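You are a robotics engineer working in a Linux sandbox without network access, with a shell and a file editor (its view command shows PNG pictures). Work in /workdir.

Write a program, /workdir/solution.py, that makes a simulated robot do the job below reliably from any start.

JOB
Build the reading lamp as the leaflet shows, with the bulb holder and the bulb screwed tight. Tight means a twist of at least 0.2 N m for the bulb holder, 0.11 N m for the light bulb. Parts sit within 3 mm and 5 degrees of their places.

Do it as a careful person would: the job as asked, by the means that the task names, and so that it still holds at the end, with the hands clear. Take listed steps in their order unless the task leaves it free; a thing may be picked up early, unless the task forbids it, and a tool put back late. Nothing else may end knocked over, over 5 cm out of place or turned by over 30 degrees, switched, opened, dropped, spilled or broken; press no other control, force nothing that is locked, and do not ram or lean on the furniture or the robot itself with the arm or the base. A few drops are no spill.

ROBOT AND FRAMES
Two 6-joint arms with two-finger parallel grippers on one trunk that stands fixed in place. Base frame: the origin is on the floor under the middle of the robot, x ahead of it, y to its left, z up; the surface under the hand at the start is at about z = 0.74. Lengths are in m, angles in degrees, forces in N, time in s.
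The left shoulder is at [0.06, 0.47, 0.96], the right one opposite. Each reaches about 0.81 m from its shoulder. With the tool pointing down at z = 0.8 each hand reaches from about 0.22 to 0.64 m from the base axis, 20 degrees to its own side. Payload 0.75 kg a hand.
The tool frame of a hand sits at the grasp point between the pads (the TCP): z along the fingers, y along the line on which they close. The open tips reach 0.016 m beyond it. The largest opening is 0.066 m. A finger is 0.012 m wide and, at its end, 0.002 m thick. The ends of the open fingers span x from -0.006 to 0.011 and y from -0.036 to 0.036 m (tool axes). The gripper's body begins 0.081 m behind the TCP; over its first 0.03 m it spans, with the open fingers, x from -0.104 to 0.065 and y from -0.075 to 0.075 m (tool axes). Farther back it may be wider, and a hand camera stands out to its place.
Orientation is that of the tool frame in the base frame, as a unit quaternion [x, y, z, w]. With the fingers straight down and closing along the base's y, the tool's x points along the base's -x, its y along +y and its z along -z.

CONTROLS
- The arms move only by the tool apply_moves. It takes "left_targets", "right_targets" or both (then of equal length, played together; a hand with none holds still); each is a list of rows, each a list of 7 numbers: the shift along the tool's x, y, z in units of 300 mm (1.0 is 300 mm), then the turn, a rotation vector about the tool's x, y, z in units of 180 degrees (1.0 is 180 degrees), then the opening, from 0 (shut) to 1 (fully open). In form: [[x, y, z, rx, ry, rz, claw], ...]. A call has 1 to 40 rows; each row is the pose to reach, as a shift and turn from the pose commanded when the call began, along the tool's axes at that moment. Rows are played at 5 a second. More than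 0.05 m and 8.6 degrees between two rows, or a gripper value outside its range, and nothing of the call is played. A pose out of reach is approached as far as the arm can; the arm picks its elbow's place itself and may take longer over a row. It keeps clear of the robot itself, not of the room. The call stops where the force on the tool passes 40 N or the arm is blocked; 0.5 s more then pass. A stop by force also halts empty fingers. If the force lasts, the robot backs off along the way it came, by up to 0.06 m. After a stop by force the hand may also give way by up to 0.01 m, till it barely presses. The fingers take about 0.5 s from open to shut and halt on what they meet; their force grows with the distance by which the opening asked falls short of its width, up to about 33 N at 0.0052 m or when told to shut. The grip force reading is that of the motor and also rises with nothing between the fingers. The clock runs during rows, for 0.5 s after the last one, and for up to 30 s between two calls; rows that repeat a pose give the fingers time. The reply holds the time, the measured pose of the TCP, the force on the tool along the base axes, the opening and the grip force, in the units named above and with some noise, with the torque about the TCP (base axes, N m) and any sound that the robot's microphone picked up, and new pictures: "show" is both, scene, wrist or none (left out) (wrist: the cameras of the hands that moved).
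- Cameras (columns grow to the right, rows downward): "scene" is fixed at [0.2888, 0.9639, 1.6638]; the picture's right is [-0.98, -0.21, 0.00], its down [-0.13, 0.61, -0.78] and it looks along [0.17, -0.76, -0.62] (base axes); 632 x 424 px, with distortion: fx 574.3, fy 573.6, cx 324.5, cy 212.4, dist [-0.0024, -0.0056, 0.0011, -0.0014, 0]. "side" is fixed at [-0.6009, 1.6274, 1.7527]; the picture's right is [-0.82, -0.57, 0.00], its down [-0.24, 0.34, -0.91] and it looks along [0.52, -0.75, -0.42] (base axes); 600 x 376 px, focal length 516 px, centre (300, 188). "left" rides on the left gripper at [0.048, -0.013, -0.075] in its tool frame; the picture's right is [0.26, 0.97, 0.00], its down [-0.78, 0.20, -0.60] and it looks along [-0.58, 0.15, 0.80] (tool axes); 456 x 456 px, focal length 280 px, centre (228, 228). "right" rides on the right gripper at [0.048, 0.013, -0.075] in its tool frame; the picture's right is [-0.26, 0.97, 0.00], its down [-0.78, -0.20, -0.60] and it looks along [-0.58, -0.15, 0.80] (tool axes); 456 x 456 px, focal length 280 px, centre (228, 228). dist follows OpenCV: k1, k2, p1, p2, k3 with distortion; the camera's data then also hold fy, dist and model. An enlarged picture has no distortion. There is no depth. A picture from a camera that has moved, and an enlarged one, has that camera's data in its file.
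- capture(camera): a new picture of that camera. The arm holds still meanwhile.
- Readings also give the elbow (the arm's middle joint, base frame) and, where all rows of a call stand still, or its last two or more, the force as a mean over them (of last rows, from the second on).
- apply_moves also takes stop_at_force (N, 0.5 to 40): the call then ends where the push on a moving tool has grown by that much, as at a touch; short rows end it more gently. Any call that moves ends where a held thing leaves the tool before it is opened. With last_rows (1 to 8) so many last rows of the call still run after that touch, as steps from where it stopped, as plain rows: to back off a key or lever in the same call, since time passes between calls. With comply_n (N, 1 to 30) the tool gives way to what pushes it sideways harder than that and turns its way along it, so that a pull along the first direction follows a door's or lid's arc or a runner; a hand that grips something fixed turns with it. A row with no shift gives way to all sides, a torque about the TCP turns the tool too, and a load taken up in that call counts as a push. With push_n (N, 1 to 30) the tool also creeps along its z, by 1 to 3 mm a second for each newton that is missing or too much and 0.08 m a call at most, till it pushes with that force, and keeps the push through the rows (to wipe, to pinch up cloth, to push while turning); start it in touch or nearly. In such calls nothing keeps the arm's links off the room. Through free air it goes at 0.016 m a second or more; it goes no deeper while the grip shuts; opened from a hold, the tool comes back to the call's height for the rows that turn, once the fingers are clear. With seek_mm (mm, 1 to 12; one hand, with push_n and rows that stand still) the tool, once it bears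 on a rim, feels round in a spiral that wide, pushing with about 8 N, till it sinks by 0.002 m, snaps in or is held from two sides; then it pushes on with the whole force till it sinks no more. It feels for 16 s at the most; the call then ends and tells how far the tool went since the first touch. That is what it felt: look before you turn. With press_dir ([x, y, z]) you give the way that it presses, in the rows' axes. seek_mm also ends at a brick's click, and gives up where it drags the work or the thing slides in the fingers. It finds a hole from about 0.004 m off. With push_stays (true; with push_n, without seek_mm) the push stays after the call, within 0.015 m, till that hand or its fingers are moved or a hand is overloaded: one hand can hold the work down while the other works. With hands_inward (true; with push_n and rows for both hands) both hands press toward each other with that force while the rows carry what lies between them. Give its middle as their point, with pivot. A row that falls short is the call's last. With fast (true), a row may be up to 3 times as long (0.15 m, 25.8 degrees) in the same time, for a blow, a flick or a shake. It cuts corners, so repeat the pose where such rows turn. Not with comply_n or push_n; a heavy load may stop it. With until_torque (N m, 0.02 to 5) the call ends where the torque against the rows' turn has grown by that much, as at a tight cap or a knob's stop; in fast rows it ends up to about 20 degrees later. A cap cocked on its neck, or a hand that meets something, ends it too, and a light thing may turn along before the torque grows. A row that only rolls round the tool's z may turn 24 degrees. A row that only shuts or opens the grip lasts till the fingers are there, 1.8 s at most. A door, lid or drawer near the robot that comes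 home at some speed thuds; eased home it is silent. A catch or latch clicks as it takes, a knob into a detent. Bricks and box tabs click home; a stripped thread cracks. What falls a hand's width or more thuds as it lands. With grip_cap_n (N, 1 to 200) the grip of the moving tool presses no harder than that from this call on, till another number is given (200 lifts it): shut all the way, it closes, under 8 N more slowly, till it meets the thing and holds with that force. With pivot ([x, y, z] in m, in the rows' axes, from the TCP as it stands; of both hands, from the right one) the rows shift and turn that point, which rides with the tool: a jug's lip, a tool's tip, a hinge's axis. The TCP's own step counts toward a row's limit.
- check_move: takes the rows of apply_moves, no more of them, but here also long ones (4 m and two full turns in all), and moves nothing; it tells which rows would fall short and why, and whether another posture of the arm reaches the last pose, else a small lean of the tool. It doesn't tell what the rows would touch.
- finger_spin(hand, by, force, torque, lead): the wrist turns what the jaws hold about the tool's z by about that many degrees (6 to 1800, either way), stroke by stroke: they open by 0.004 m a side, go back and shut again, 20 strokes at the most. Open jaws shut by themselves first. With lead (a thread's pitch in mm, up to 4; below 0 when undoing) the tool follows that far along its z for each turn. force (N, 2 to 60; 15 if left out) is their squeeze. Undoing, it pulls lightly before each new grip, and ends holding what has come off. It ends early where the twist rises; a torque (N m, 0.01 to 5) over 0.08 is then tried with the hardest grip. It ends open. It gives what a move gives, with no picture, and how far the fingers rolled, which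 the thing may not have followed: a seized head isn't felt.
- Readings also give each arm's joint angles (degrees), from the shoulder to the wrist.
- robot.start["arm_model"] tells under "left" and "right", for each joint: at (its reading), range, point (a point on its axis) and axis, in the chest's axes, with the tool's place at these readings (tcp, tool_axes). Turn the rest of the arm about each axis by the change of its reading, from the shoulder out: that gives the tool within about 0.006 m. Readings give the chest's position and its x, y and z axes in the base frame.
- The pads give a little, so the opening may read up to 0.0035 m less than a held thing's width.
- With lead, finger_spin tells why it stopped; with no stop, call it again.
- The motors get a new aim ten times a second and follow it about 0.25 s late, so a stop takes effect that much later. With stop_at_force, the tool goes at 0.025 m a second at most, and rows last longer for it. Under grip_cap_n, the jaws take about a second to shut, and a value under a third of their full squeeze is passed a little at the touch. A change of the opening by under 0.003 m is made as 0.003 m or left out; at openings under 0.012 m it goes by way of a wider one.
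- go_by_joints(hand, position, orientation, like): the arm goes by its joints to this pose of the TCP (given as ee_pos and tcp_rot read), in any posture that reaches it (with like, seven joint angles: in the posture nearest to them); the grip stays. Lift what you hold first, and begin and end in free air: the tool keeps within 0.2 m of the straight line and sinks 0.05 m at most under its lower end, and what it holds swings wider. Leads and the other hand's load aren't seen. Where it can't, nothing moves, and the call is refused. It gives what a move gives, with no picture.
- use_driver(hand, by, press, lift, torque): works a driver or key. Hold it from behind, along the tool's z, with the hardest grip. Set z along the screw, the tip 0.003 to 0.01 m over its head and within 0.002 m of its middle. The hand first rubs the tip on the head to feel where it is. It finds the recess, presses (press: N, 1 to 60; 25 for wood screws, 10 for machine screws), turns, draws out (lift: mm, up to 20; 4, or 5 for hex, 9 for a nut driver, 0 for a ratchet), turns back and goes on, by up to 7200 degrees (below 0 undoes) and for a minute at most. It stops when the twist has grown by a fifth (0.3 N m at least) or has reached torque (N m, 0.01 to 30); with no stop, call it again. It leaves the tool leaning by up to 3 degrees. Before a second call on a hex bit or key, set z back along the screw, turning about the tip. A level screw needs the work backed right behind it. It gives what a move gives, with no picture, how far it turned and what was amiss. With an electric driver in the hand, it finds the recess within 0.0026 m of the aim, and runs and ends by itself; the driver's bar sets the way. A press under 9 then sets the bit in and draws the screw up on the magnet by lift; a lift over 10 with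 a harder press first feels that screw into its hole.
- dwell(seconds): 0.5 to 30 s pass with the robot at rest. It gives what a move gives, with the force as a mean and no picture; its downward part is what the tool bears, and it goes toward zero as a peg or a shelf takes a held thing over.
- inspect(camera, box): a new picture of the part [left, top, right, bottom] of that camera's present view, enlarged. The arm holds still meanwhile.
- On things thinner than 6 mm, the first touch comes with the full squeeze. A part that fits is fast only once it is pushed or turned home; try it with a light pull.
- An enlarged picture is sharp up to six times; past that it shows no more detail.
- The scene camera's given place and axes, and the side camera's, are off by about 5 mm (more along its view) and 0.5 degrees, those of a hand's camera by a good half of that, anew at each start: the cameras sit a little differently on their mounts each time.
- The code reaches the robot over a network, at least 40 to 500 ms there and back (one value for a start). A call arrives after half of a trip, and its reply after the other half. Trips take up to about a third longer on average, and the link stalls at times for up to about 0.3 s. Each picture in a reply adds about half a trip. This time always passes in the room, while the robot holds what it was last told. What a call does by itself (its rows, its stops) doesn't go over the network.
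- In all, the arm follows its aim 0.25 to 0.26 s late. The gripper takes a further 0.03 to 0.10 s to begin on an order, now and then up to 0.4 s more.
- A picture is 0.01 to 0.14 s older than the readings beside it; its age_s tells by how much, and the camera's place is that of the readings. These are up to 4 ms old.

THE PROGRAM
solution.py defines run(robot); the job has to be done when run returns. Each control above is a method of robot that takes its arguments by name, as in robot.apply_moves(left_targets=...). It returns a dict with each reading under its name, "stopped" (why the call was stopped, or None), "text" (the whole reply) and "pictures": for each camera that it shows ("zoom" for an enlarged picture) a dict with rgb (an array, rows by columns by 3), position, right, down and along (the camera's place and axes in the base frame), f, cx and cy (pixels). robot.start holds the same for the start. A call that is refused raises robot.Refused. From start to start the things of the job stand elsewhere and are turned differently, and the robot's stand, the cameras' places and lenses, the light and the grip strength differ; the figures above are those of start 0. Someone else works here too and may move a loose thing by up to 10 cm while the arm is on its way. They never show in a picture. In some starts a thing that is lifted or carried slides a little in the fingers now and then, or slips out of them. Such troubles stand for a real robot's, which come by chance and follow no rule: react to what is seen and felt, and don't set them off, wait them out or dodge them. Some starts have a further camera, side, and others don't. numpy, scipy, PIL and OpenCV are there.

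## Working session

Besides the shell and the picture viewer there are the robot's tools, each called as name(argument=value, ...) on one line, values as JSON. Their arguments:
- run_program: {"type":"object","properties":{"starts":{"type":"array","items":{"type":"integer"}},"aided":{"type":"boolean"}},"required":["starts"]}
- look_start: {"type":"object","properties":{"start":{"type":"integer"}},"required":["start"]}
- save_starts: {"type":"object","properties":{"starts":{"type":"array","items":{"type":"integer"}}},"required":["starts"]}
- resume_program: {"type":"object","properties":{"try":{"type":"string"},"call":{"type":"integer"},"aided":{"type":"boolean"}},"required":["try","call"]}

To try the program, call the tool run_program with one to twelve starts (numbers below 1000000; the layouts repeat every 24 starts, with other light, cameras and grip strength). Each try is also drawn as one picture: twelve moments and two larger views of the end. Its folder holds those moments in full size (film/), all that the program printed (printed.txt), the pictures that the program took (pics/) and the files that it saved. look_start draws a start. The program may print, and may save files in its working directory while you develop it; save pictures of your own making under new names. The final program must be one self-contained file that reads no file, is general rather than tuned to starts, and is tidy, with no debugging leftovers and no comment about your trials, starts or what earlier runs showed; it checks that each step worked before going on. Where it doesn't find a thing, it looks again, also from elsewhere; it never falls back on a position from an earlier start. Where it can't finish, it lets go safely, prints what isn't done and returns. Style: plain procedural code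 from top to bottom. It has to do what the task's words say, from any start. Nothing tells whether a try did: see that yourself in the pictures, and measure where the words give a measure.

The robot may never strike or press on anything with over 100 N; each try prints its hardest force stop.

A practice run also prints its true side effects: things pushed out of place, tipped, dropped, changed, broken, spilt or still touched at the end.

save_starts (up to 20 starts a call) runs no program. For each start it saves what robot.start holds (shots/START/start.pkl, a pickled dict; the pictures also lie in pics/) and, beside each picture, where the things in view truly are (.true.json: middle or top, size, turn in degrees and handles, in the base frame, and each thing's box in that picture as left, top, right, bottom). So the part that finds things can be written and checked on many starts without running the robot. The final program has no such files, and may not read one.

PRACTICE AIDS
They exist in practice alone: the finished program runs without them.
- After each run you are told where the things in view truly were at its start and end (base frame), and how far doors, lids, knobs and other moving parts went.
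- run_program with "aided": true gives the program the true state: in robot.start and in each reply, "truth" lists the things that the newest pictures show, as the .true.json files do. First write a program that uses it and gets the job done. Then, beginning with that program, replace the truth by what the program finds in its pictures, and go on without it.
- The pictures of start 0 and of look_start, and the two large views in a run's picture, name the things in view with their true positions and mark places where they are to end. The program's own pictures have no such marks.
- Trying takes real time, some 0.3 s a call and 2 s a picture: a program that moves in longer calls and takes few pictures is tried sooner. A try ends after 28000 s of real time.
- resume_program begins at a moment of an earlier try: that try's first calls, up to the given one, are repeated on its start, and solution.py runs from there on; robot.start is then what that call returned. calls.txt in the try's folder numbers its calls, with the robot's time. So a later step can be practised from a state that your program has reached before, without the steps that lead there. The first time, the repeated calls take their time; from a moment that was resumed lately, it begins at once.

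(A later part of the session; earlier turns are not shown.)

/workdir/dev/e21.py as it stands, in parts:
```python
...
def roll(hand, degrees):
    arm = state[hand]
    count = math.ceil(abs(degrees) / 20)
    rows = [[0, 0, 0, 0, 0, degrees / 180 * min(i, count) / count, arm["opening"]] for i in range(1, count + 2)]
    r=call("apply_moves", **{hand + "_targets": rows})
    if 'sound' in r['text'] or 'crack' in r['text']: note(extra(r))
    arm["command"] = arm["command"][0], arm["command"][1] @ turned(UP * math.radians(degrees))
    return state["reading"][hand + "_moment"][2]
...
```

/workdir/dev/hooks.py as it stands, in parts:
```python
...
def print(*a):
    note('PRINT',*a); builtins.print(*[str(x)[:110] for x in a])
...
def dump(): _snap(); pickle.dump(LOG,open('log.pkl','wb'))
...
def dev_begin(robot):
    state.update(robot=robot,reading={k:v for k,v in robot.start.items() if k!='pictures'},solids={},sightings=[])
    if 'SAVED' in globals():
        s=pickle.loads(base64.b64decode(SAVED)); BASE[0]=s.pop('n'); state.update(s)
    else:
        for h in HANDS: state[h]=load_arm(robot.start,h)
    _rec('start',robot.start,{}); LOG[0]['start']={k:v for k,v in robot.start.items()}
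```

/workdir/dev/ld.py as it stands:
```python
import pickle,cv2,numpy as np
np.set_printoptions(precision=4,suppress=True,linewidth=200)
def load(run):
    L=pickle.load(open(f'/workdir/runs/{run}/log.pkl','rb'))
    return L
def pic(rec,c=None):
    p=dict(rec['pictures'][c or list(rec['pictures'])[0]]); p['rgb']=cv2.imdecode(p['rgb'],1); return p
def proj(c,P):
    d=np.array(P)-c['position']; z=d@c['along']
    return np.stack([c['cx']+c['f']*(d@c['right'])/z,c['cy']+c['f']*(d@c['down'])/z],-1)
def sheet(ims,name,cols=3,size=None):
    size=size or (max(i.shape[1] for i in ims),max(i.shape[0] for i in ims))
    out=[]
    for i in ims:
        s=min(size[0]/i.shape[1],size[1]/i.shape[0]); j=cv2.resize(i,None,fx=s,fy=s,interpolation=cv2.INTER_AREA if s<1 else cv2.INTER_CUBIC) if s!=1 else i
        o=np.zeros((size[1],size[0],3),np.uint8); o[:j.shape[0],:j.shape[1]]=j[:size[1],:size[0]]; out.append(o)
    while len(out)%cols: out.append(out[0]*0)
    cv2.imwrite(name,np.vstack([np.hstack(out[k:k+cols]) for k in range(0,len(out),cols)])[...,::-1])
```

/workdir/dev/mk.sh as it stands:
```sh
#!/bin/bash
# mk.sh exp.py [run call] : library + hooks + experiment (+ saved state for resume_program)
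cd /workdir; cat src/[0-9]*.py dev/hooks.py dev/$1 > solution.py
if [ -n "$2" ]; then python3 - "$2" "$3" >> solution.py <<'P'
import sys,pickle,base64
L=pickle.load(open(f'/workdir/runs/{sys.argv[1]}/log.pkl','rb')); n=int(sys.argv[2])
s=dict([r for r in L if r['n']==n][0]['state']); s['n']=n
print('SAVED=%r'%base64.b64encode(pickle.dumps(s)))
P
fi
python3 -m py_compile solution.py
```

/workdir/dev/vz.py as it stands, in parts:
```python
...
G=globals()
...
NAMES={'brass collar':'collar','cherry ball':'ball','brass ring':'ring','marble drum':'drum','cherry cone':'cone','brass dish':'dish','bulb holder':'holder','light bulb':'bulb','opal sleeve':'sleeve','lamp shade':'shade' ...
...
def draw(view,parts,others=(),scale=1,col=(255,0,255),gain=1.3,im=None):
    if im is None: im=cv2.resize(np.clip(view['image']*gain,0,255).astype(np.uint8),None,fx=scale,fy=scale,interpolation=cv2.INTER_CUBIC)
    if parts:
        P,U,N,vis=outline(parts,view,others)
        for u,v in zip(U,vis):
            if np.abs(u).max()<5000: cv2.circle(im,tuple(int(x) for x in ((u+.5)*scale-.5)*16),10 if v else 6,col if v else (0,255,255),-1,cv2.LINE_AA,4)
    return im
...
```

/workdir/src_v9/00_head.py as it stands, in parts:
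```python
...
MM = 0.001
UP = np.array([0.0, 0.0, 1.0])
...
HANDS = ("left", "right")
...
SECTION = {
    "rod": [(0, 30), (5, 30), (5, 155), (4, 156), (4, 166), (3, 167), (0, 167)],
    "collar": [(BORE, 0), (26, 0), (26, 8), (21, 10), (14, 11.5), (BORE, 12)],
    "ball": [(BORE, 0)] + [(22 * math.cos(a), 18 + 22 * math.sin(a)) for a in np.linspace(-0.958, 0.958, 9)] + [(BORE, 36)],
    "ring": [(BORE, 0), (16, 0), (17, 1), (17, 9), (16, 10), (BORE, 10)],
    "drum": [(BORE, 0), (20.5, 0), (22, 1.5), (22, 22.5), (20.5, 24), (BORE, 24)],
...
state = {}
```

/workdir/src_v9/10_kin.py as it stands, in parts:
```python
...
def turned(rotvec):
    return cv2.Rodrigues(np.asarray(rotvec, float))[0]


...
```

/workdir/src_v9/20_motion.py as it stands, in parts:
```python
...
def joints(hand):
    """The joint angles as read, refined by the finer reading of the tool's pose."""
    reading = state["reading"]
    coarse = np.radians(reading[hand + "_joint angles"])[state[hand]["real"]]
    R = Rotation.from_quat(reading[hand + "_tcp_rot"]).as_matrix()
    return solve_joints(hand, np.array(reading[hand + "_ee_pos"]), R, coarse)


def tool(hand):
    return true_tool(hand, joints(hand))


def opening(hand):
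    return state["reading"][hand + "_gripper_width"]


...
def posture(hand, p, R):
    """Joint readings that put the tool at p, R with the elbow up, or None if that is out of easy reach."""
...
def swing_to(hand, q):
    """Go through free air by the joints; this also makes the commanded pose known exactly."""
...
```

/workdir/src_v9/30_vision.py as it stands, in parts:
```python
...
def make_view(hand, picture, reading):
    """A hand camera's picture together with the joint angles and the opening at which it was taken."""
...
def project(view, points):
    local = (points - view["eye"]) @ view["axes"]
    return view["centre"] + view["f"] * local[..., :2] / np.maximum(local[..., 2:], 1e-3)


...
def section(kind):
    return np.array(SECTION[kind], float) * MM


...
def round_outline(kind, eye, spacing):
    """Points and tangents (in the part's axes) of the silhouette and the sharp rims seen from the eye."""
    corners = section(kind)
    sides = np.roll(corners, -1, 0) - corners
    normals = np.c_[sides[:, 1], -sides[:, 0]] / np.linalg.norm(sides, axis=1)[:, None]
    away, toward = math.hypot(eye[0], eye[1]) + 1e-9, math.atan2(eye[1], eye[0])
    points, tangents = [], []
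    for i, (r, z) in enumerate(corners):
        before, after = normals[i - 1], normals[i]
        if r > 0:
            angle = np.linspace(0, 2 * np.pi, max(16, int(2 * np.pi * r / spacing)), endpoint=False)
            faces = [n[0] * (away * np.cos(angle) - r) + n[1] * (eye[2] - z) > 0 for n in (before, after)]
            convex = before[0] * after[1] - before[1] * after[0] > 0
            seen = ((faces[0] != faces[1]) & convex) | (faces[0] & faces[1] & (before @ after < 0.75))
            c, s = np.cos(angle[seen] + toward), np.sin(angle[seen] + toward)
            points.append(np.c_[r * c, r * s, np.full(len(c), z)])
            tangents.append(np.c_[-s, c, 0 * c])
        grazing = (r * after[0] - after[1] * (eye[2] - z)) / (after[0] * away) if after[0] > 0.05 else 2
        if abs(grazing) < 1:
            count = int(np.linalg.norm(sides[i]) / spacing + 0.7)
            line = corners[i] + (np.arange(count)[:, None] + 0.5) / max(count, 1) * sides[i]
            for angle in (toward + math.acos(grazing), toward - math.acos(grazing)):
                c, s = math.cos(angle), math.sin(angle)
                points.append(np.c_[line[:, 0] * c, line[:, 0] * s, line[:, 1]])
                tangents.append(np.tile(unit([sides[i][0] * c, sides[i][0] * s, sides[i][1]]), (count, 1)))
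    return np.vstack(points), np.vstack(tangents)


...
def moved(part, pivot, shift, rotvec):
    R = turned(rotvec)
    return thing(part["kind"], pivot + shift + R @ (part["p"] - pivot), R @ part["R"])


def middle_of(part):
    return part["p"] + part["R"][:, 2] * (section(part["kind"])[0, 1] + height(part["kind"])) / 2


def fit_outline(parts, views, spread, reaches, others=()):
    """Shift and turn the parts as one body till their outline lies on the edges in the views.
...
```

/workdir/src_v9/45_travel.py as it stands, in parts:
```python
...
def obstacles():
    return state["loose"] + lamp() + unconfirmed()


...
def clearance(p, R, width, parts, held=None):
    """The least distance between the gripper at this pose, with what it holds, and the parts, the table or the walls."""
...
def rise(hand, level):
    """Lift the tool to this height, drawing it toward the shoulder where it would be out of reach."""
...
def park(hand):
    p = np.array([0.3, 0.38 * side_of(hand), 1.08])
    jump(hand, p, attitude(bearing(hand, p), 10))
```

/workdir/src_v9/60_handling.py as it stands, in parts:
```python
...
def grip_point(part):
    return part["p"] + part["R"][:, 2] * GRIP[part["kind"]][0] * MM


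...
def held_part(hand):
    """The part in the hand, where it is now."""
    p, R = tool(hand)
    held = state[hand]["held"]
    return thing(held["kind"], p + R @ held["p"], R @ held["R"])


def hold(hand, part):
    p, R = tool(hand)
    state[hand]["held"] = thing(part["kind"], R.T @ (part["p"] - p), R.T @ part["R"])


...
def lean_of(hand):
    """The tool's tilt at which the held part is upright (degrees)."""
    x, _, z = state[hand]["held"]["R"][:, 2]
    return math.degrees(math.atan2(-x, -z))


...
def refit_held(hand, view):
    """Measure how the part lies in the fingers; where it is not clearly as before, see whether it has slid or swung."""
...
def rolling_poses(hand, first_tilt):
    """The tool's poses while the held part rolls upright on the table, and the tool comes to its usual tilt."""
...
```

run_program(starts=[208], aided=true)

```text
start 208: the program ran to its end; ended at 349 s after 154 calls; force stops 0; side effects: none; picture: runs/052_start208/film.png
truly, at the start (base frame, m): lamp foot middle [0.555, -0.066, 0.823], turned -68.0 degrees; brass collar middle [0.558, 0.197, 0.752], turned 7.0 degrees; cherry ball middle [0.647, 0.298, 0.764], turned 7.0 degrees; brass ring middle [0.459, 0.185, 0.751], turned 7.0 degrees; marble drum middle [0.657, 0.209, 0.758], turned 7.0 degrees; brass ring middle [0.548, 0.286, 0.751], turned 7.0 degrees; cherry cone middle [0.448, 0.275, 0.76], turned 7.0 degrees; brass dish middle [0.449, -0.296, 0.753], turned 5.0 degrees; opal sleeve middle [0.529, -0.289, 0.794], turned 5.0 degrees; lamp shade middle [0.646, -0.33, 0.775], turned 5.0 degrees; bulb holder middle [0.532, -0.389, 0.763], turned 5.0 degrees; light bulb middle [0.467, -0.395, 0.779], turned 5.0 degrees; grey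 bead tray middle [0.553, 0.242, 0.747], turned -83.0 degrees; grey shade tray middle [0.568, -0.336, 0.752], turned -85.0 degrees
truly, at the end (base frame, m): lamp foot middle [0.293, -0.09, 0.823], turned -44.0 degrees; brass collar middle [0.293, -0.09, 0.776], turned -32.0 degrees; cherry ball middle [0.293, -0.09, 0.8], turned -45.0 degrees; brass ring middle [0.459, 0.185, 0.751], turned 7.0 degrees; marble drum middle [0.657, 0.209, 0.759], turned 7.0 degrees; brass ring middle [0.548, 0.286, 0.751], turned 7.0 degrees; cherry cone middle [0.448, 0.275, 0.76], turned 7.0 degrees; brass dish middle [0.449, -0.296, 0.753], turned 5.0 degrees; opal sleeve middle [0.529, -0.289, 0.794], turned 5.0 degrees; lamp shade middle [0.646, -0.33, 0.775], turned 5.0 degrees; bulb holder middle [0.532, -0.389, 0.763], turned 5.0 degrees; light bulb middle [0.467, -0.395, 0.779], turned 5.0 degrees; grey shade tray middle [0.568, -0.336, 0.752], turned -85.0 degrees
```

```bash
cd /workdir; grep -A14 "===== ball" runs/052_start208/notes.txt | cut -c1-200; for r in 041_start111 047_start137 048_start141; do echo == $r; grep -A22 "===== ball" runs/$r/notes.txt | cut -c1-200; done; echo; grep -h "held ball" runs/04[1-9]*/notes.txt runs/050*/notes.txt | awk '{print int($4*20)/20}' | sort | uniq -c
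```

```text
  #118 ===== ball
  #124 refit ball 0.6735 [0.6488 0.2952 0.7464] [ 0.0001 -0.0002  0.0004] [ 0. -0.  1.]
  #126 refit ball 0.6563 [0.6489 0.2952 0.7467] [0.0001 0.     0.0003] [ 0. -0.  1.]
  #137 held ball 0.6374 [ 0.0012  0.0002 -0.0002] tilt [0.4611 0.1968] 0.0421
  #141 held ball 0.7067 [ 0.0005  0.0007 -0.0006] tilt [ 1.4161 -2.3949] 0.0421
  #141 lamp [0.8532060384750366, 0.8532060384750366] [ 0.0001 -0.0003 -0.0007]
  #143 held ball 0.619 [-0.0004  0.0002  0.0003] tilt [-0.252   0.7377] 0.0421
  #143 lamp [ 0.2925 -0.0909  0.9045] [ 0.1357 -0.1168]
  #145 held ball 0.6425 [ 0.0007 -0.      0.0002] tilt [ 0.1066 -0.6274] 0.0421
  #145 lamp [ 0.2927 -0.0907  0.9047] [ 0.1096 -0.1111]
  #149 in 0.0157 0.013
  #150 down 0.011 0.0005
  #154 on lamp ball 0.6474 [ 0.0001 -0.0001 -0.0002] [-0.1181  0.0474]
  #154 ===== ring
== 041_start111
  #112 ===== ball
  #116 refit ball 0.7063 [0.6496 0.2681 0.7451] [ 0.0005  0.0001 -0.0009] [ 0. -0.  1.]
  #118 refit ball 0.5889 [0.6494 0.2679 0.7456] [-0.0002 -0.0002  0.0005] [0. 0. 1.]
  #124 held ball 0.6705 [0.0001 0.0002 0.0005] tilt [ 2.1818 -0.29  ] 0.042
  #127 held ball 0.7238 [-0.0024  0.001  -0.001 ] tilt [ 3.3344 -4.428 ] 0.042
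  #127 lamp [0.9055450558662415, 0.1940348893404007] [ 0.0003 -0.0003 -0.001 ]
  #129 held ball 0.6641 [0.0002 0.004  0.0015] tilt [  5.0803 -15.1171] 0.042
  #129 lamp 0.7172 [ 0.2913 -0.0886  0.9046] [ 0.248  -0.2326]
  #129 PRINT Looking again, as the ball has swung in the fingers.
  #129 MISHAP ball held 0.042 [ 0.2913 -0.0841  0.9673] t 313.1
  #130 TRUE {'name': 'cherry ball', 'centre': [0.294, -0.088, 0.958], 'yaw': -47.0, 'tilt': 6, 'foot_top_z': [0.937, 0.978]}
  #130 TRUE {'name': 'lamp foot', 'centre': [0.292, -0.087, 0.823], 'yaw': -55.0, 'tilt': 0, 'foot_top_z': [0.74, 0.907]}
  #133 lamp found [ 0.2923 -0.0846  0.7356]
  #135 lamp found [ 0.2915 -0.0847  0.7373]
  #136 upright 51.9419 51.9419 [[48. 39. 93. -4. -6. -2.]
 [48. 50. 73. -4. 25. -2.]]
  #143 held ball 0.6701 [ 0.0044 -0.0037  0.0095] tilt [-2.1961 -1.3863] 0.0395
  #146 held ball 0.7086 [-0.0017  0.0015 -0.0002] tilt [ 2.0227 -5.7374] 0.0395
  #146 lamp [0.8677569627761841, 0.8694573044776917] [-0.0011 -0.0027  0.0009]
  #148 held ball 0.6402 [0.0001 0.0021 0.0004] tilt [ 1.6344 -6.3221] 0.0392
  #148 lamp 0.7831 [ 0.2908 -0.0877  0.9058] [ 0.2324 -0.2777]
  #150 held ball 0.7156 [ 0.0006 -0.0022  0.0006] tilt [-1.1711  6.0773] 0.0392
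  #150 lamp 0.7758 [ 0.2909 -0.0878  0.9049] [0.0681 0.0479]
== 047_start137
  #122 ===== ball
  #128 refit ball 0.6912 [0.6655 0.2875 0.7459] [-0.0001 -0.     -0.0001] [ 0. -0.  1.]
  #130 refit ball 0.6519 [0.6652 0.2878 0.7464] [-0.0004  0.0003  0.0005] [ 0. -0.  1.]
  #142 held ball 0.6326 [-0.001   0.0012  0.    ] tilt [ 2.2747 -0.389 ] 0.0413
  #146 held ball 0.7031 [-0.0009 -0.     -0.0004] tilt [ 1.7843 -1.7578] 0.0413
  #146 lamp [0.8456858396530151, 0.8456858396530151] [ 0.0006 -0.0013 -0.0015]
  #148 held ball 0.6118 [-0.0026  0.0052  0.0013] tilt [  7.7042 -17.048 ] 0.0413
  #148 lamp [ 0.2876 -0.0893  0.9048] [ 0.0822 -0.2328]
  #148 PRINT Looking again, as the ball has swung in the fingers.
  #153 lamp found [ 0.2885 -0.087   0.7364]
  #156 lamp found [ 0.2888 -0.0857  0.7373]
  #158 upright 52.2581 52 [[46. 39. 92.  1. -5.  2.]
 [46. 51. 72.  1. 26.  2.]]
  #169 refit ball 0.6901 [0.491  0.0176 0.74  ] [ 0.001  -0.0024  0.    ] [ 0. -0.  1.]
  #171 refit ball 0.6898 [0.491  0.0177 0.7403] [0.     0.     0.0003] [ 0. -0.  1.]
  #182 held ball 0.7152 [0.001  0.0005 0.0002] tilt [ 0.3544 -0.5695] 0.0413
  #186 held ball 0.6991 [-0.0005 -0.0001 -0.0003] tilt [ 0.8627 -1.2448] 0.0413
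  #186 lamp [0.8708389401435852, 0.8708845376968384] [-0.0007 -0.0023 -0.0012]
  #188 held ball 0.633 [0.0004 0.0003 0.0003] tilt [-0.2567  0.0863] 0.0413
  #188 lamp [ 0.2876 -0.0886  0.9048] [0.0871 0.0726]
  #190 held ball 0.648 [-0.0002 -0.0004 -0.0005] tilt [0.2629 0.1175] 0.0413
  #190 lamp [ 0.2876 -0.0888  0.9048] [ 0.109  -0.2341]
  #197 in 0.0161 0.013
== 048_start141
  #141 ===== ball
  #147 refit ball 0.6717 [0.6777 0.2953 0.7456] [ 0.0004 -0.0006 -0.0004] [ 0. -0.  1.]
  #149 refit ball 0.6504 [0.6775 0.2955 0.7456] [-0.0001  0.0002 -0.    ] [ 0. -0.  1.]
  #155 held ball 0.648 [-0.001  -0.0004 -0.    ] tilt [ 2.6583 -0.2801] 0.0418
  #159 held ball 0.6583 [-0.0007  0.0003 -0.001 ] tilt [ 2.5327 -4.2641] 0.0413
  #159 lamp [0.9127252101898193, 0.9091650247573853] [ 0.0001 -0.0001 -0.0007]
  #161 held ball 0.575 [-0.0006 -0.0011  0.0003] tilt [0.4257 1.5836] 0.0413
  #161 lamp [ 0.2886 -0.0864  0.9055] [ 0.3283 -0.0962]
  #163 held ball 0.6319 [-0.0019  0.0061  0.0013] tilt [  6.878  -17.0799] 0.0413
  #163 lamp [ 0.2883 -0.0857  0.905 ] [0.2101 0.2232]
  #163 PRINT Looking again, as the ball has swung in the fingers.
  #168 lamp found [ 0.2881 -0.0836  0.7377]
  #171 lamp found [ 0.2892 -0.0822  0.7383]
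  #173 upright 52.1645 52 [[46. 39. 92.  0. -2.  2.]
 [46. 51. 72.  0. 28.  2.]]
  #184 refit ball 0.653 [0.4962 0.0193 0.7404] [ 0.0062 -0.0007  0.0004] [ 0. -0.  1.]
  #186 refit ball 0.6766 [0.4962 0.0192 0.7404] [ 0.     -0.0001  0.0001] [ 0. -0.  1.]
  #197 held ball 0.7465 [-0.0001 -0.0002 -0.0001] tilt [ 0.5814 -0.2964] 0.0417
  #201 held ball 0.7241 [ 0.0001 -0.0005 -0.0003] tilt [ 0.7404 -1.696 ] 0.0417
  #201 lamp [0.896511971950531, 0.8998143672943115] [ 0.0002 -0.003  -0.0018]
  #203 held ball 0.614 [0.0002 0.0003 0.0004] tilt [0.37   0.0985] 0.0417
  #203 lamp [ 0.2887 -0.0859  0.9055] [0.3547 0.0593]
  #205 held ball 0.6656 [-0.0004  0.     -0.0002] tilt [ 0.2953 -0.2451] 0.0417

      7 0.55
     39 0.6
     76 0.65
    104 0.7
     36 0.75
      3 0.8
```

```bash
cd /workdir/dev; cat > t66.py <<'P'
from vz import *
import copy
ims=[]
for run,n in (('047_start137',148),('048_start141',163),('041_start111',129)):
    L=load(run); state['solids']={}
    r0=[x for x in L if x['n']==n-1][0]; r=[x for x in L if x['n']==n][0]
    state.update(copy.deepcopy(r0['state'])); state['reading']=r
    v=make_view('left',pic(r),r); b=held_part('left')
    (f,),s=fit_outline([b],[v],[3*MM]*3+[.06]*3,np.array([1.2,.8,.5,.4])*MM)
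    state['left']['held']=r['state']['left']['held']; w=held_part('left')
    print(run,s,np.degrees(f['R'][:2,2]),np.degrees(w['R'][:2,2]),[t['tilt'] for t in r.get('truth',[]) if 'ball' in t['name']])
    c=project(v,middle_of(f)).astype(int)
    for p in (None,f,w):
        im=draw(v,[p] if p else [],scale=2,gain=2.2); x,y=c*2; im=cv2.copyMakeBorder(im,300,300,300,300,0)
        ims.append(im[y+300-260:y+300+260,x+300-260:x+300+260])
sheet(ims,'a.png',3,(420,420))
for k in SECTION:
    c=section(k); s=np.roll(c,-1,0)-c; n=np.c_[s[:,1],-s[:,0]]/np.linalg.norm(s,axis=1)[:,None]
    print(k,[round(float(n[i-1]@n[i]),3) for i in range(len(c)) if .6<n[i-1]@n[i]<.85])
P
python3 t66.py
```

```text
047_start137 0.5538257360458374 [-0.2975 -0.627 ] [  7.7042 -17.048 ] [3]
048_start141 0.5791400671005249 [-1.7437 -2.2306] [  6.878  -17.0799] [7]
041_start111 0.288408100605011 [-0.149   0.8807] [  5.0803 -15.1171] [6]
rod [0.707, 0.707, 0.707, 0.707]
collar []
ball [0.744, 0.744]
ring [0.707, 0.707, 0.707, 0.707]
drum [0.707, 0.707, 0.707, 0.707]
cone []
dish []
holder [0.698, 0.707, 0.707, 0.707]
bulb [0.848]
sleeve []
shade [0.707, 0.707]
slab []
```

View /workdir/dev/a.png

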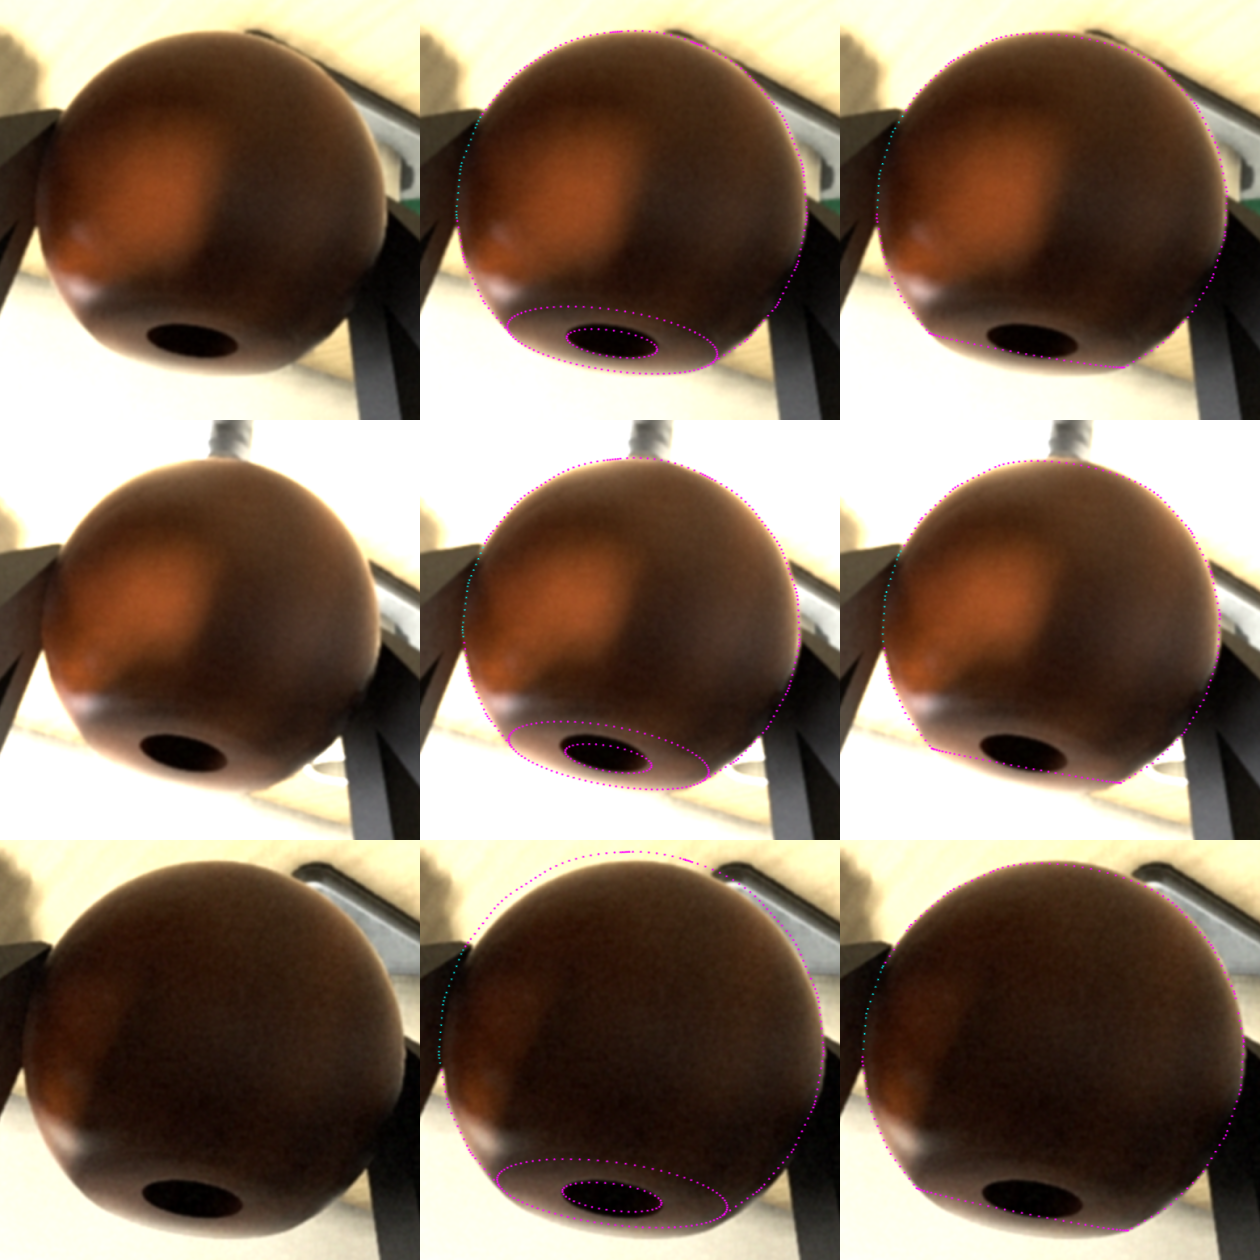

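```bash
cd /workdir/dev; cat > t67.py <<'P'
# collect held views of all kinds -> /tmp/held_<kind>.pkl
from vz import *
import re,collections
out=collections.defaultdict(list)
for d in sorted(glob.glob('/workdir/runs/04[1-9]_*')+glob.glob('/workdir/runs/05[0-2]_*')):
    try: L={r['n']:r for r in load(d.split('/')[-1])}
    except Exception as e: continue
    seq=None; last=None
    for l in open(d+'/notes.txt'):
        x=l.split()
        if len(x)>2 and x[1] in('refit','=====','MISHAP','PRINT'): seq=None
        if len(x)>3 and x[1]=='held':
            n=int(x[0][1:]); r=L.get(n); k=x[2]
            if r is None or n-1 not in L or 'state' not in L[n-1]: continue
            s=L[n-1]['state']; h=[h for h in HANDS if s[h]['held']]
            if not h: continue
            if seq is None: seq=[]; out[k].append((d.split('/')[-1],h[0],s[h[0]],seq))
            seq.append({a:b for a,b in r.items() if a not in('state','text')})
for k,v in out.items(): pickle.dump(v,open(f'/tmp/held_{k}.pkl','wb')); print(k,len(v),sum(len(x[3]) for x in v))
P
time python3 t67.py; cat > t68.py <<'P'
from vz import *
import copy,sys
kind=sys.argv[1]
for e in sys.argv[2:]: exec(e,G)
rows=[]; N=[]
G['note']=lambda *a:N.append(a)
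for run,h,arm,seq in pickle.load(open(f'/tmp/held_{kind}.pkl','rb')):
    state['solids']={}; state[h]=copy.deepcopy(arm)
    for i,r in enumerate(seq):
        state['reading']=r; v=make_view(h,pic(r),r); b=held_part(h)
        try: refit_held(h,v)
        except Trouble as e: print(run,r['n'],e); break
        f=held_part(h); t=[t for t in r.get('truth',[]) if NAMES.get(t['name'])==kind]
        t=min(t,key=lambda t:np.linalg.norm(t['centre']-middle_of(f))) if t else None
        tilt=np.degrees(np.arccos(min(1,f['R'][2,2]))); jump=np.degrees(np.arccos(min(1,f['R'][:,2]@b['R'][:,2])))
        rows.append((N[-1][2],tilt,t['tilt'] if t else np.nan,jump,i,r['tag']=='inspect'))
        if t and abs(tilt-t['tilt'])>5.5 or jump>8: print(run,r['n'],i,np.round(rows[-1][:4],2))
R=np.array(rows,float); e=np.abs(R[:,1]-R[:,2])
print(kind,len(R),'share',np.percentile(R[:,0],[0,5,50]).round(2),'tilt err',np.nanpercentile(e,[50,90,99,100]).round(1),'jump',np.percentile(R[:,3],[50,90,99,100]).round(1))
P
time python3 t68.py ball
```

```text
collar 68 218
ball 67 221
ring 112 391
drum 58 199
cone 59 194
dish 53 185
holder 56 191
bulb 54 192
sleeve 49 158
shade 48 120
044_start100 1037 0 [  0.73  51.31 129.     0.42]
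047_start137 148 2 [ 0.61 19.06  3.   18.54]
048_start141 163 3 [ 0.63 18.75  7.   18.48]
050_start153 199 0 [  0.76   0.63 180.     0.19]
050_start153 203 1 [  0.78   0.72 179.     0.1 ]
050_start153 205 2 [  0.75   0.69 179.     0.1 ]
050_start153 207 3 [  0.76   0.58 180.     0.13]
050_start155 191 0 [ 0.62 97.49 78.    4.53]
050_start155 214 0 [  0.75   0.16 180.     0.2 ]
050_start155 218 1 [  0.78   1.17 179.     0.19]
050_start155 220 2 [  0.77   0.24 180.     0.12]
050_start155 222 3 [  0.76   0.47 179.     0.02]
ball 221 share [0.57 0.62 0.7 ] tilt err [  0.5   2.8 179.4 179.8] jump [ 0.6  2.5  6.2 18.5]
real	0m19.711s
user	0m13.623s
sys	0m2.201s

real	0m15.862s
user	0m15.557s
sys	0m0.157s
```

```bash
cd /workdir/dev; sed -i "s/rows.append((N\[-1\]\[2\],tilt,t\['tilt'\] if t else np.nan/if t: t=dict(t,tilt=min(t['tilt'],180-t['tilt'])); tilt=min(tilt,180-tilt)\n        rows.append((N[-1][2],tilt,t['tilt'] if t else np.nan/" t68.py; python3 t68.py ball | tail -1; sed -i 's/(before @ after < 0.75)/(before @ after < 0.72)/' ../src/30_vision.py; python3 t68.py ball
```

```text
ball 221 share [0.57 0.62 0.7 ] tilt err [ 0.5  2.3  5.3 16.1] jump [ 0.6  2.5  6.2 18.5]
ball 221 share [0.6  0.73 0.83] tilt err [0.4 1.  1.8 2.9] jump [0.4 1.  5.  6.3]
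```

```bash
cd /workdir/dev; (for k in collar ring drum cone dish; do python3 t68.py $k; done > o1.txt 2>&1) & (for k in holder bulb sleeve shade; do python3 t68.py $k; done > o2.txt 2>&1); wait; cat o1.txt o2.txt
```

```text
044_start114 916 0 [ 0.81 10.87 10.   11.03]
collar 218 share [0.6  0.71 0.78] tilt err [0.4 0.9 1.5 2.5] jump [ 0.3  0.7  1.8 11. ]
ring 391 share [0.83 0.86 0.91] tilt err [0.3 0.7 1.  1.2] jump [0.2 0.5 1.  2.5]
drum 199 share [0.57 0.63 0.72] tilt err [0.3 0.6 1.3 1.5] jump [0.2 0.5 1.5 2.1]
cone 194 share [0.71 0.74 0.8 ] tilt err [0.6 0.8 1.1 1.2] jump [0.2 0.8 0.9 1.6]
dish 185 share [0.37 0.4  0.46] tilt err [0.3 0.6 1.3 1.7] jump [0.2 0.6 1.8 1.9]
044_start100 135 0 [ 0.71 87.36 89.   11.14]
048_start141 426 4 [0.73 8.81 9.   8.67]
holder 191 share [0.53 0.61 0.69] tilt err [0.4 0.8 2.1 2.9] jump [ 0.5  1.4  4.9 11.1]
044_start100 642 1 [ 0.78 51.73 52.   17.28]
044_start109 403 1 [ 0.39 18.11  8.   56.34]
049_start143 701 1 [ 0.44 16.99 10.   34.83]
049_start148 701 1 [ 0.45 67.66 10.   19.71]
049_start148 705 2 [ 0.47 63.2   3.    1.88]
049_start148 707 3 [ 0.48 62.48  1.    1.18]
049_start148 709 4 [ 0.46 62.93  1.    0.54]
bulb 192 share [0.39 0.68 0.77] tilt err [ 0.7  1.9 60.3 61.9] jump [ 0.4  2.  21.1 56.3]
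043_start118 699 0 [ 0.41 15.62  0.   15.84]
043_start118 703 1 [ 0.39  0.91 16.    1.2 ]
sleeve 158 share [0.39 0.62 0.69] tilt err [ 0.3  0.6  6.9 15.6] jump [ 0.1  0.4  1.2 15.8]
shade 120 share [0.69 0.73 0.81] tilt err [0.4 0.7 0.9 1. ] jump [0.3 0.7 1.5 1.7]
```

```bash
cd /workdir/dev; cat > t69.py <<'P'
from vz import *
import copy,sys
def show(kind,picks,gain=1.6):
    ims=[]
    for run,h,arm,seq in pickle.load(open(f'/tmp/held_{kind}.pkl','rb')):
        state['solids']={}; state[h]=copy.deepcopy(arm)
        if not any((run,r['n']) in picks for r in seq): continue
        for r in seq:
            state['reading']=r; v=make_view(h,pic(r),r); b=held_part(h); refit_held(h,v)
            if (run,r['n']) in picks: ims+=[draw(v,[b],gain=gain,col=(0,255,0),scale=2),draw(v,[held_part(h)],gain=gain,scale=2)]
    return ims
if __name__=='__main__':
    D=pickle.load(open('/tmp/held_dish.pkl','rb')); d=D[5]
    ims=show('sleeve',[('043_start118',699)])+show('bulb',[('049_start148',701),('049_start143',701)])+show('dish',[(d[0],d[3][0]['n'])])
    sheet(ims,'a.png',4,(456,456))
P
python3 t69.py; grep -B12 -A16 "#701 held" ../runs/049_start148/notes.txt | cut -c1-220; grep -B6 -A6 "#699 held" ../runs/043_start118/notes.txt | cut -c1-220
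```

```text
  #665 DROP drop bulb [([0.429, -0.357, 0.76], 74)]
  #665 PRINT Looking again, as practice drop bulb.
  #665 MISHAP bulb empty 0.066 [ 0.4609 -0.2951  0.9647] t 1174.4
  #668 TRUE {'name': 'light bulb', 'centre': [0.429, -0.357, 0.76], 'yaw': -174.0, 'tilt': 74, 'foot_top_z': [0.733, 0.787]}
  #671 found bulb [ 0.4609 -0.2951  0.75  ] [ 0.4288 -0.3648  0.75  ] 0.5674
  #671 lost 0.6373 [ 0.4321 -0.3711  0.7742] [-0.1307  0.3839  0.9141]
  #677 studied bulb [(0.75, array([ 0.18, -0.95,  0.26])), (0.75, array([ 0.18, -0.95,  0.26])), (0.74, array([ 0.18, -0.95,  0.26])), (0.54, array([ 0.3 , -0.92,  0.26]))] 0.3409
  #680 refit bulb 0.6777 [ 0.428  -0.3309  0.7524] [0.0004 0.0001 0.    ] [ 0.1805 -0.9442  0.2756]
  #682 refit bulb 0.6676 [ 0.428  -0.3301  0.7521] [-0.      0.0009 -0.0003] [ 0.1805 -0.9428  0.2801]
  #690 held bulb 0.7711 [0.0018 0.002  0.0029] tilt [ 12.0604 -53.4735] 0.0296
  #690 upright 48.4996 49 [[ 36.  26. 110.   2.  -4.   4.]
 [ 36.  52.  59.   2.  70.   4.]]
  #701 held bulb 0.6634 [-0.0027 -0.0061  0.0026] tilt [2.2048 7.0036] 0.0296
  #705 held bulb 0.7126 [ 0.     -0.0012  0.0002] tilt [-0.506   2.1139] 0.0296
  #705 lamp [0.7268955111503601, 0.7268955111503601] [-0.0003  0.0002 -0.    ]
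  #707 held bulb 0.7702 [-0.0001 -0.0003 -0.0003] tilt [ 0.4828 -0.3521] 0.0296
  #707 lamp [ 0.2886 -0.0872  0.931 ] [ 0.1361 -0.3952]
  #709 held bulb 0.7977 [-0.0007  0.0001  0.0002] tilt [ 0.5608 -0.1108] 0.0296
  #709 lamp [ 0.2883 -0.087   0.9312] [ 0.2536 -0.3456]
  #716 in 0.0054 0.0055
  #724 stroke [-0.04  0.02 -0.04 -0.02  0.   -0.    0.02  0.02] 0.0 [-0.002   0.0018  0.0001]
  #729 regrip 0.8549 [ 0.2893 -0.0867  0.9248] [ 0.0011  0.0003 -0.0003] [ 0.3887 -0.2224]
  #750 stroke [ 0.   -0.    0.02 -0.    0.02  0.02 -0.02 -0.    0.02 -0.   -0.    0.03  0.02 -0.02 -0.04 -0.04] 0.0 [-0.0028  0.0014 -0.0009]
  #755 regrip 0.7798 [ 0.2895 -0.0868  0.9231] [ 0.0001 -0.0003  0.0009] [ 0.259  -0.3142]
  #777 stroke [ 0.02 -0.   -0.   -0.   -0.06 -0.08 -0.    0.   -0.04  0.   -0.   -0.    0.   -0.04 -0.   -0.02 -0.02] 0.0 [-0.0031  0.0017 -0.0009]
  #782 regrip 0.781 [ 0.2892 -0.0868  0.9211] [-0.0002  0.      0.0006] [ 0.2348 -0.2594]
  #801 stroke [-0.02 -0.   -0.04 -0.02 -0.   -0.02 -0.04  0.05  0.   -0.    0.    0.02 -0.02 -0.   -0.   -0.02 -0.04] 0.0 [-0.0018  0.002  -0.0008]
  #806 regrip 0.87 [ 0.2894 -0.087   0.9196] [ 0.0001 -0.0002  0.001 ] [ 0.327  -0.1125]
  #828 stroke [-0.    0.    0.   -0.02  0.   -0.    0.    0.   -0.04 -0.    0.   -0.02  0.02 -0.04  0.    0.05  0.12] 0.0 [-0.002   0.0017 -0.0008]
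  #680 stroke [0.16 0.25] -0.0002 [-0.0002 -0.0002 -0.0002]
  #681 screwed bulb 0.16 0.06 0.1749
  #685 on lamp bulb 0.7313 [ 0.0007 -0.      0.0005] [0.2332 0.1105]
  #685 ===== sleeve
  #691 refit sleeve 0.6158 [ 0.5325 -0.3266  0.7464] [-0.0004  0.0002  0.0004] [-0. -0.  1.]
  #693 refit sleeve 0.5903 [ 0.5328 -0.3265  0.7464] [ 0.0003  0.0001 -0.    ] [-0. -0.  1.]
  #699 held sleeve 0.4091 [0.016  0.0049 0.0076] tilt [-14.5337  -5.1837] 0.0482
  #703 held sleeve 0.3911 [-0.0007  0.0035  0.0041] tilt [ 0.7766 -0.4824] 0.0482
  #703 lamp [0.5308911204338074, 0.5308911204338074] [-0.0001  0.0003 -0.0015]
  #703 PRINT Looking again, as the sleeve has swung in the fingers.
  #703 MISHAP sleeve held 0.0482 [ 0.3322 -0.1354  1.0525] t 1206.8
  #704 TRUE {'name': 'opal sleeve', 'centre': [0.327, -0.148, 1.001], 'yaw': 47.0, 'tilt': 16, 'foot_top_z': [0.947, 1.056]}
  #704 TRUE {'name': 'lamp foot', 'centre': [0.285, -0.085, 0.823], 'yaw': -37.0, 'tilt': 0, 'foot_top_z': [0.74, 0.907]}
```

View /workdir/dev/a.png

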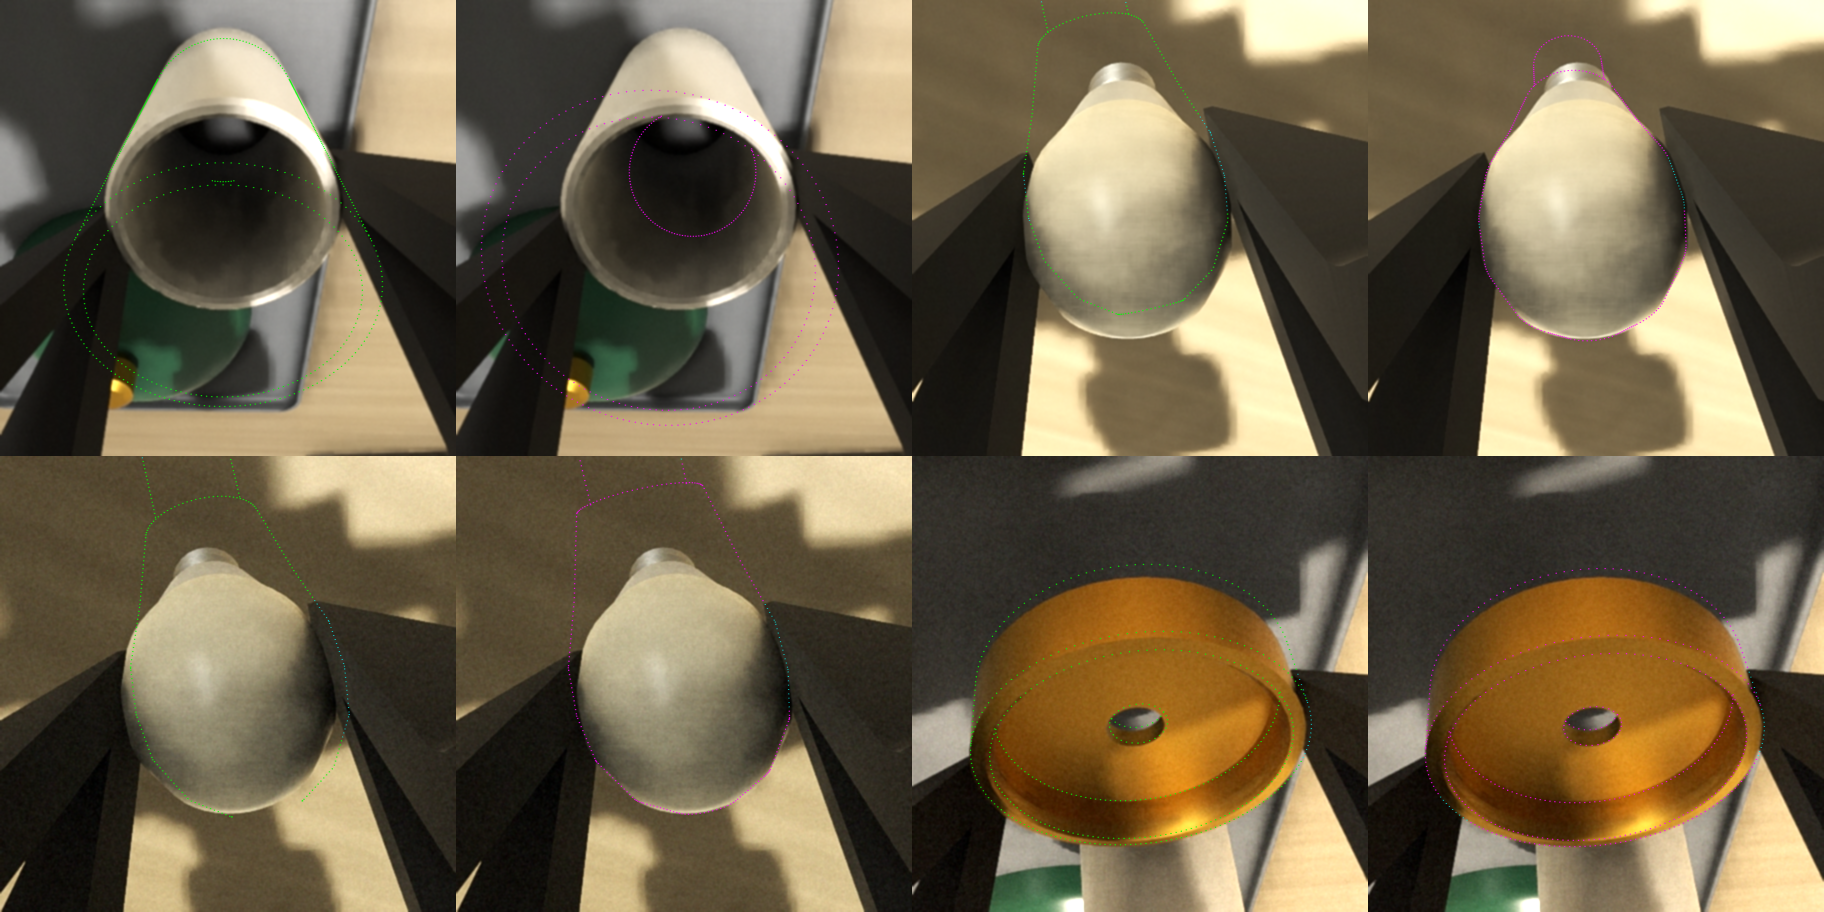

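```bash
cd /workdir/dev; cat > t70.py <<'P'
# refine a section by the mean share over logged held views
from vz import *
import copy,sys
kind=sys.argv[1]; make=eval('lambda x:'+sys.argv[2]); x=np.array(eval(sys.argv[3]),float)
D=pickle.load(open(f'/tmp/held_{kind}.pkl','rb')); S=[]
for run,h,arm,seq in D[::5]:
    state['solids']={}; state[h]=copy.deepcopy(arm)
    for r in seq:
        state['reading']=r; v=make_view(h,pic(r),r); refit_held(h,v)
        if r['tag']=='inspect' and sum(1 for s in S if s[2]==run)<2: S.append((v,held_part(h),run))
def score(x):
    SECTION[kind]=make(x); state['solids']={}
    return np.mean([fit_outline([p],[v],[3*MM]*3+[.06]*3,np.array([2,1.2,.8,.5,.4])*MM)[1] for v,p,_ in S])
best=score(x); print(len(S),best,flush=True)
for step in (.8,.4,.4,.2):
    for i in range(len(x)):
        for s in (step,-step):
            while True:
                y=x.copy(); y[i]+=s; b=score(y)
                if b>best+.002: best,x=b,y
                else: break
    print(step,x.round(1),round(best,3),flush=True)
P
python3 t70.py dish "[(x[5],0),(x[0]-x[4],0),(x[0],x[4]),(x[6],x[1]),(x[2],x[1]),(x[2],x[3]),(x[5],x[3])]" "[29.5,14,26.5,4,1.5,5.5,29.5]" > o1.txt 2>&1 &
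cat > t71.py <<'P'
from vz import *
import copy
L=load('052_start208'); state['solids']={}
r=[x for x in L if x['n']==143][0]; state.update(copy.deepcopy(r['state'])); state['reading']=r
h='left'; b=held_part(h); R=tool(h)[1]; print(lean_of(h),grip_point(state[h]['held']))
for sw in (.3,-.3):
  w=moved(b,grip_point(b),np.zeros(3),R[:,1]*sw); hold(h,w); print('lean',lean_of(h))
  if lean_of(h)>40: break
for ft in (52,49,55,40,30):
    poses=rolling_poses(h,ft); print(ft,[None if q is None else np.degrees(q).round() for q in (posture(h,*poses[0]),posture(h,*poses[-1]))],min(clearance(p,R,opening(h),obstacles()) for p,R in poses),min(clearance(p,R,opening(h),[]) for p,R in poses))
(part,R),held=state[h]['taken_at'],state[h]['held']
R=turned(np.cross(R@held['R'][:,2],part['R'][:,2]))@R; p=part['p']-R@held['p']
for up in (.11,.025,0):
    q=posture(h,p+UP*up,R); print(up,None if q is None else np.degrees(q).round())
P
python3 t71.py; wait; cat o1.txt
```

```text
30.79606185521835 [0.0033 0.0006 0.0094]
lean 47.98479570914304
52 [array([ 45.,  48.,  91.,   3., -10.,  -1.]), array([45., 51., 72.,  3., 28., -1.])] 0.009447619790061146 0.009447619790061146
49 [array([45., 48., 89.,  4., -5., -2.]), array([45., 51., 73.,  3., 28., -1.])] 0.00944165802268715 0.00944165802268715
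55 [array([ 45.,  49.,  92.,   3., -15.,  -1.]), array([45., 51., 72.,  3., 28., -1.])] 0.009447619790061146 0.009447619790061146
40 [array([45., 48., 83.,  3., 10., -1.]), array([45., 50., 74.,  3., 27., -1.])] 0.009447619790061146 0.009447619790061146
30 [array([45., 50., 73.,  3., 28., -1.]), array([45., 50., 75.,  3., 26., -1.])] 0.009447619790061146 0.009447619790061146
0.11 [15. 32. 91.  0. 10.  2.]
0.025 [ 15.  43.  92.  18.  -1. -16.]
0 [15. 46. 91.  9. -4. -7.]
21 0.5539229072275615
0.8 [29.5 14.  27.3  4.   1.5  5.5 29.5] 0.599
0.4 [29.5 14.  26.9  4.   1.5  5.5 29.5] 0.731
0.4 [29.5 14.  26.9  4.   1.5  5.5 29.5] 0.731
0.2 [29.5 14.  26.9  4.   1.5  5.5 29.5] 0.731
```

```bash
cd /workdir; cat > dev/e38.py <<'P'
# when does go_by_joints refuse? (resumed with the ball in the left hand)
def run(robot):
    try:
        dev_begin(robot); h='left'
        rise(h,1.02); park(h)
        (part,R0),held=state[h]['taken_at'],state[h]['held']
        for sw,lat in ((17,0),(21,0),(21,3),(24,3),(27,3),(30,0),(35,3),(21,-6),(27,-6)):
            R=turned(R0[:,1]*np.radians(-sw))@turned(R0[:,0]*np.radians(lat))@R0
            p=part['p']-R@held['p']+UP*0.11; q=posture(h,p,R)
            tag=(sw,lat,round(np.degrees(np.arccos(-R[2,2]))),None if q is None else np.degrees(q).round().tolist())
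            if q is None: builtins.print(tag); continue
            try:
                swing_to(h,q); builtins.print(tag,'ok',np.degrees(joints(h)).round())
            except Trouble as e: builtins.print(tag,e); continue
            try: park(h)
            except Trouble as e: builtins.print('park',e)
    except Exception: traceback.print_exc()
    finally: dump()
P
dev/mk.sh e38.py 052_start208 143; sed -n 143,145p runs/052_start208/calls.txt
```

```text
143 323.8 s inspect
144 326.1 s apply_moves
145 326.3 s inspect
```

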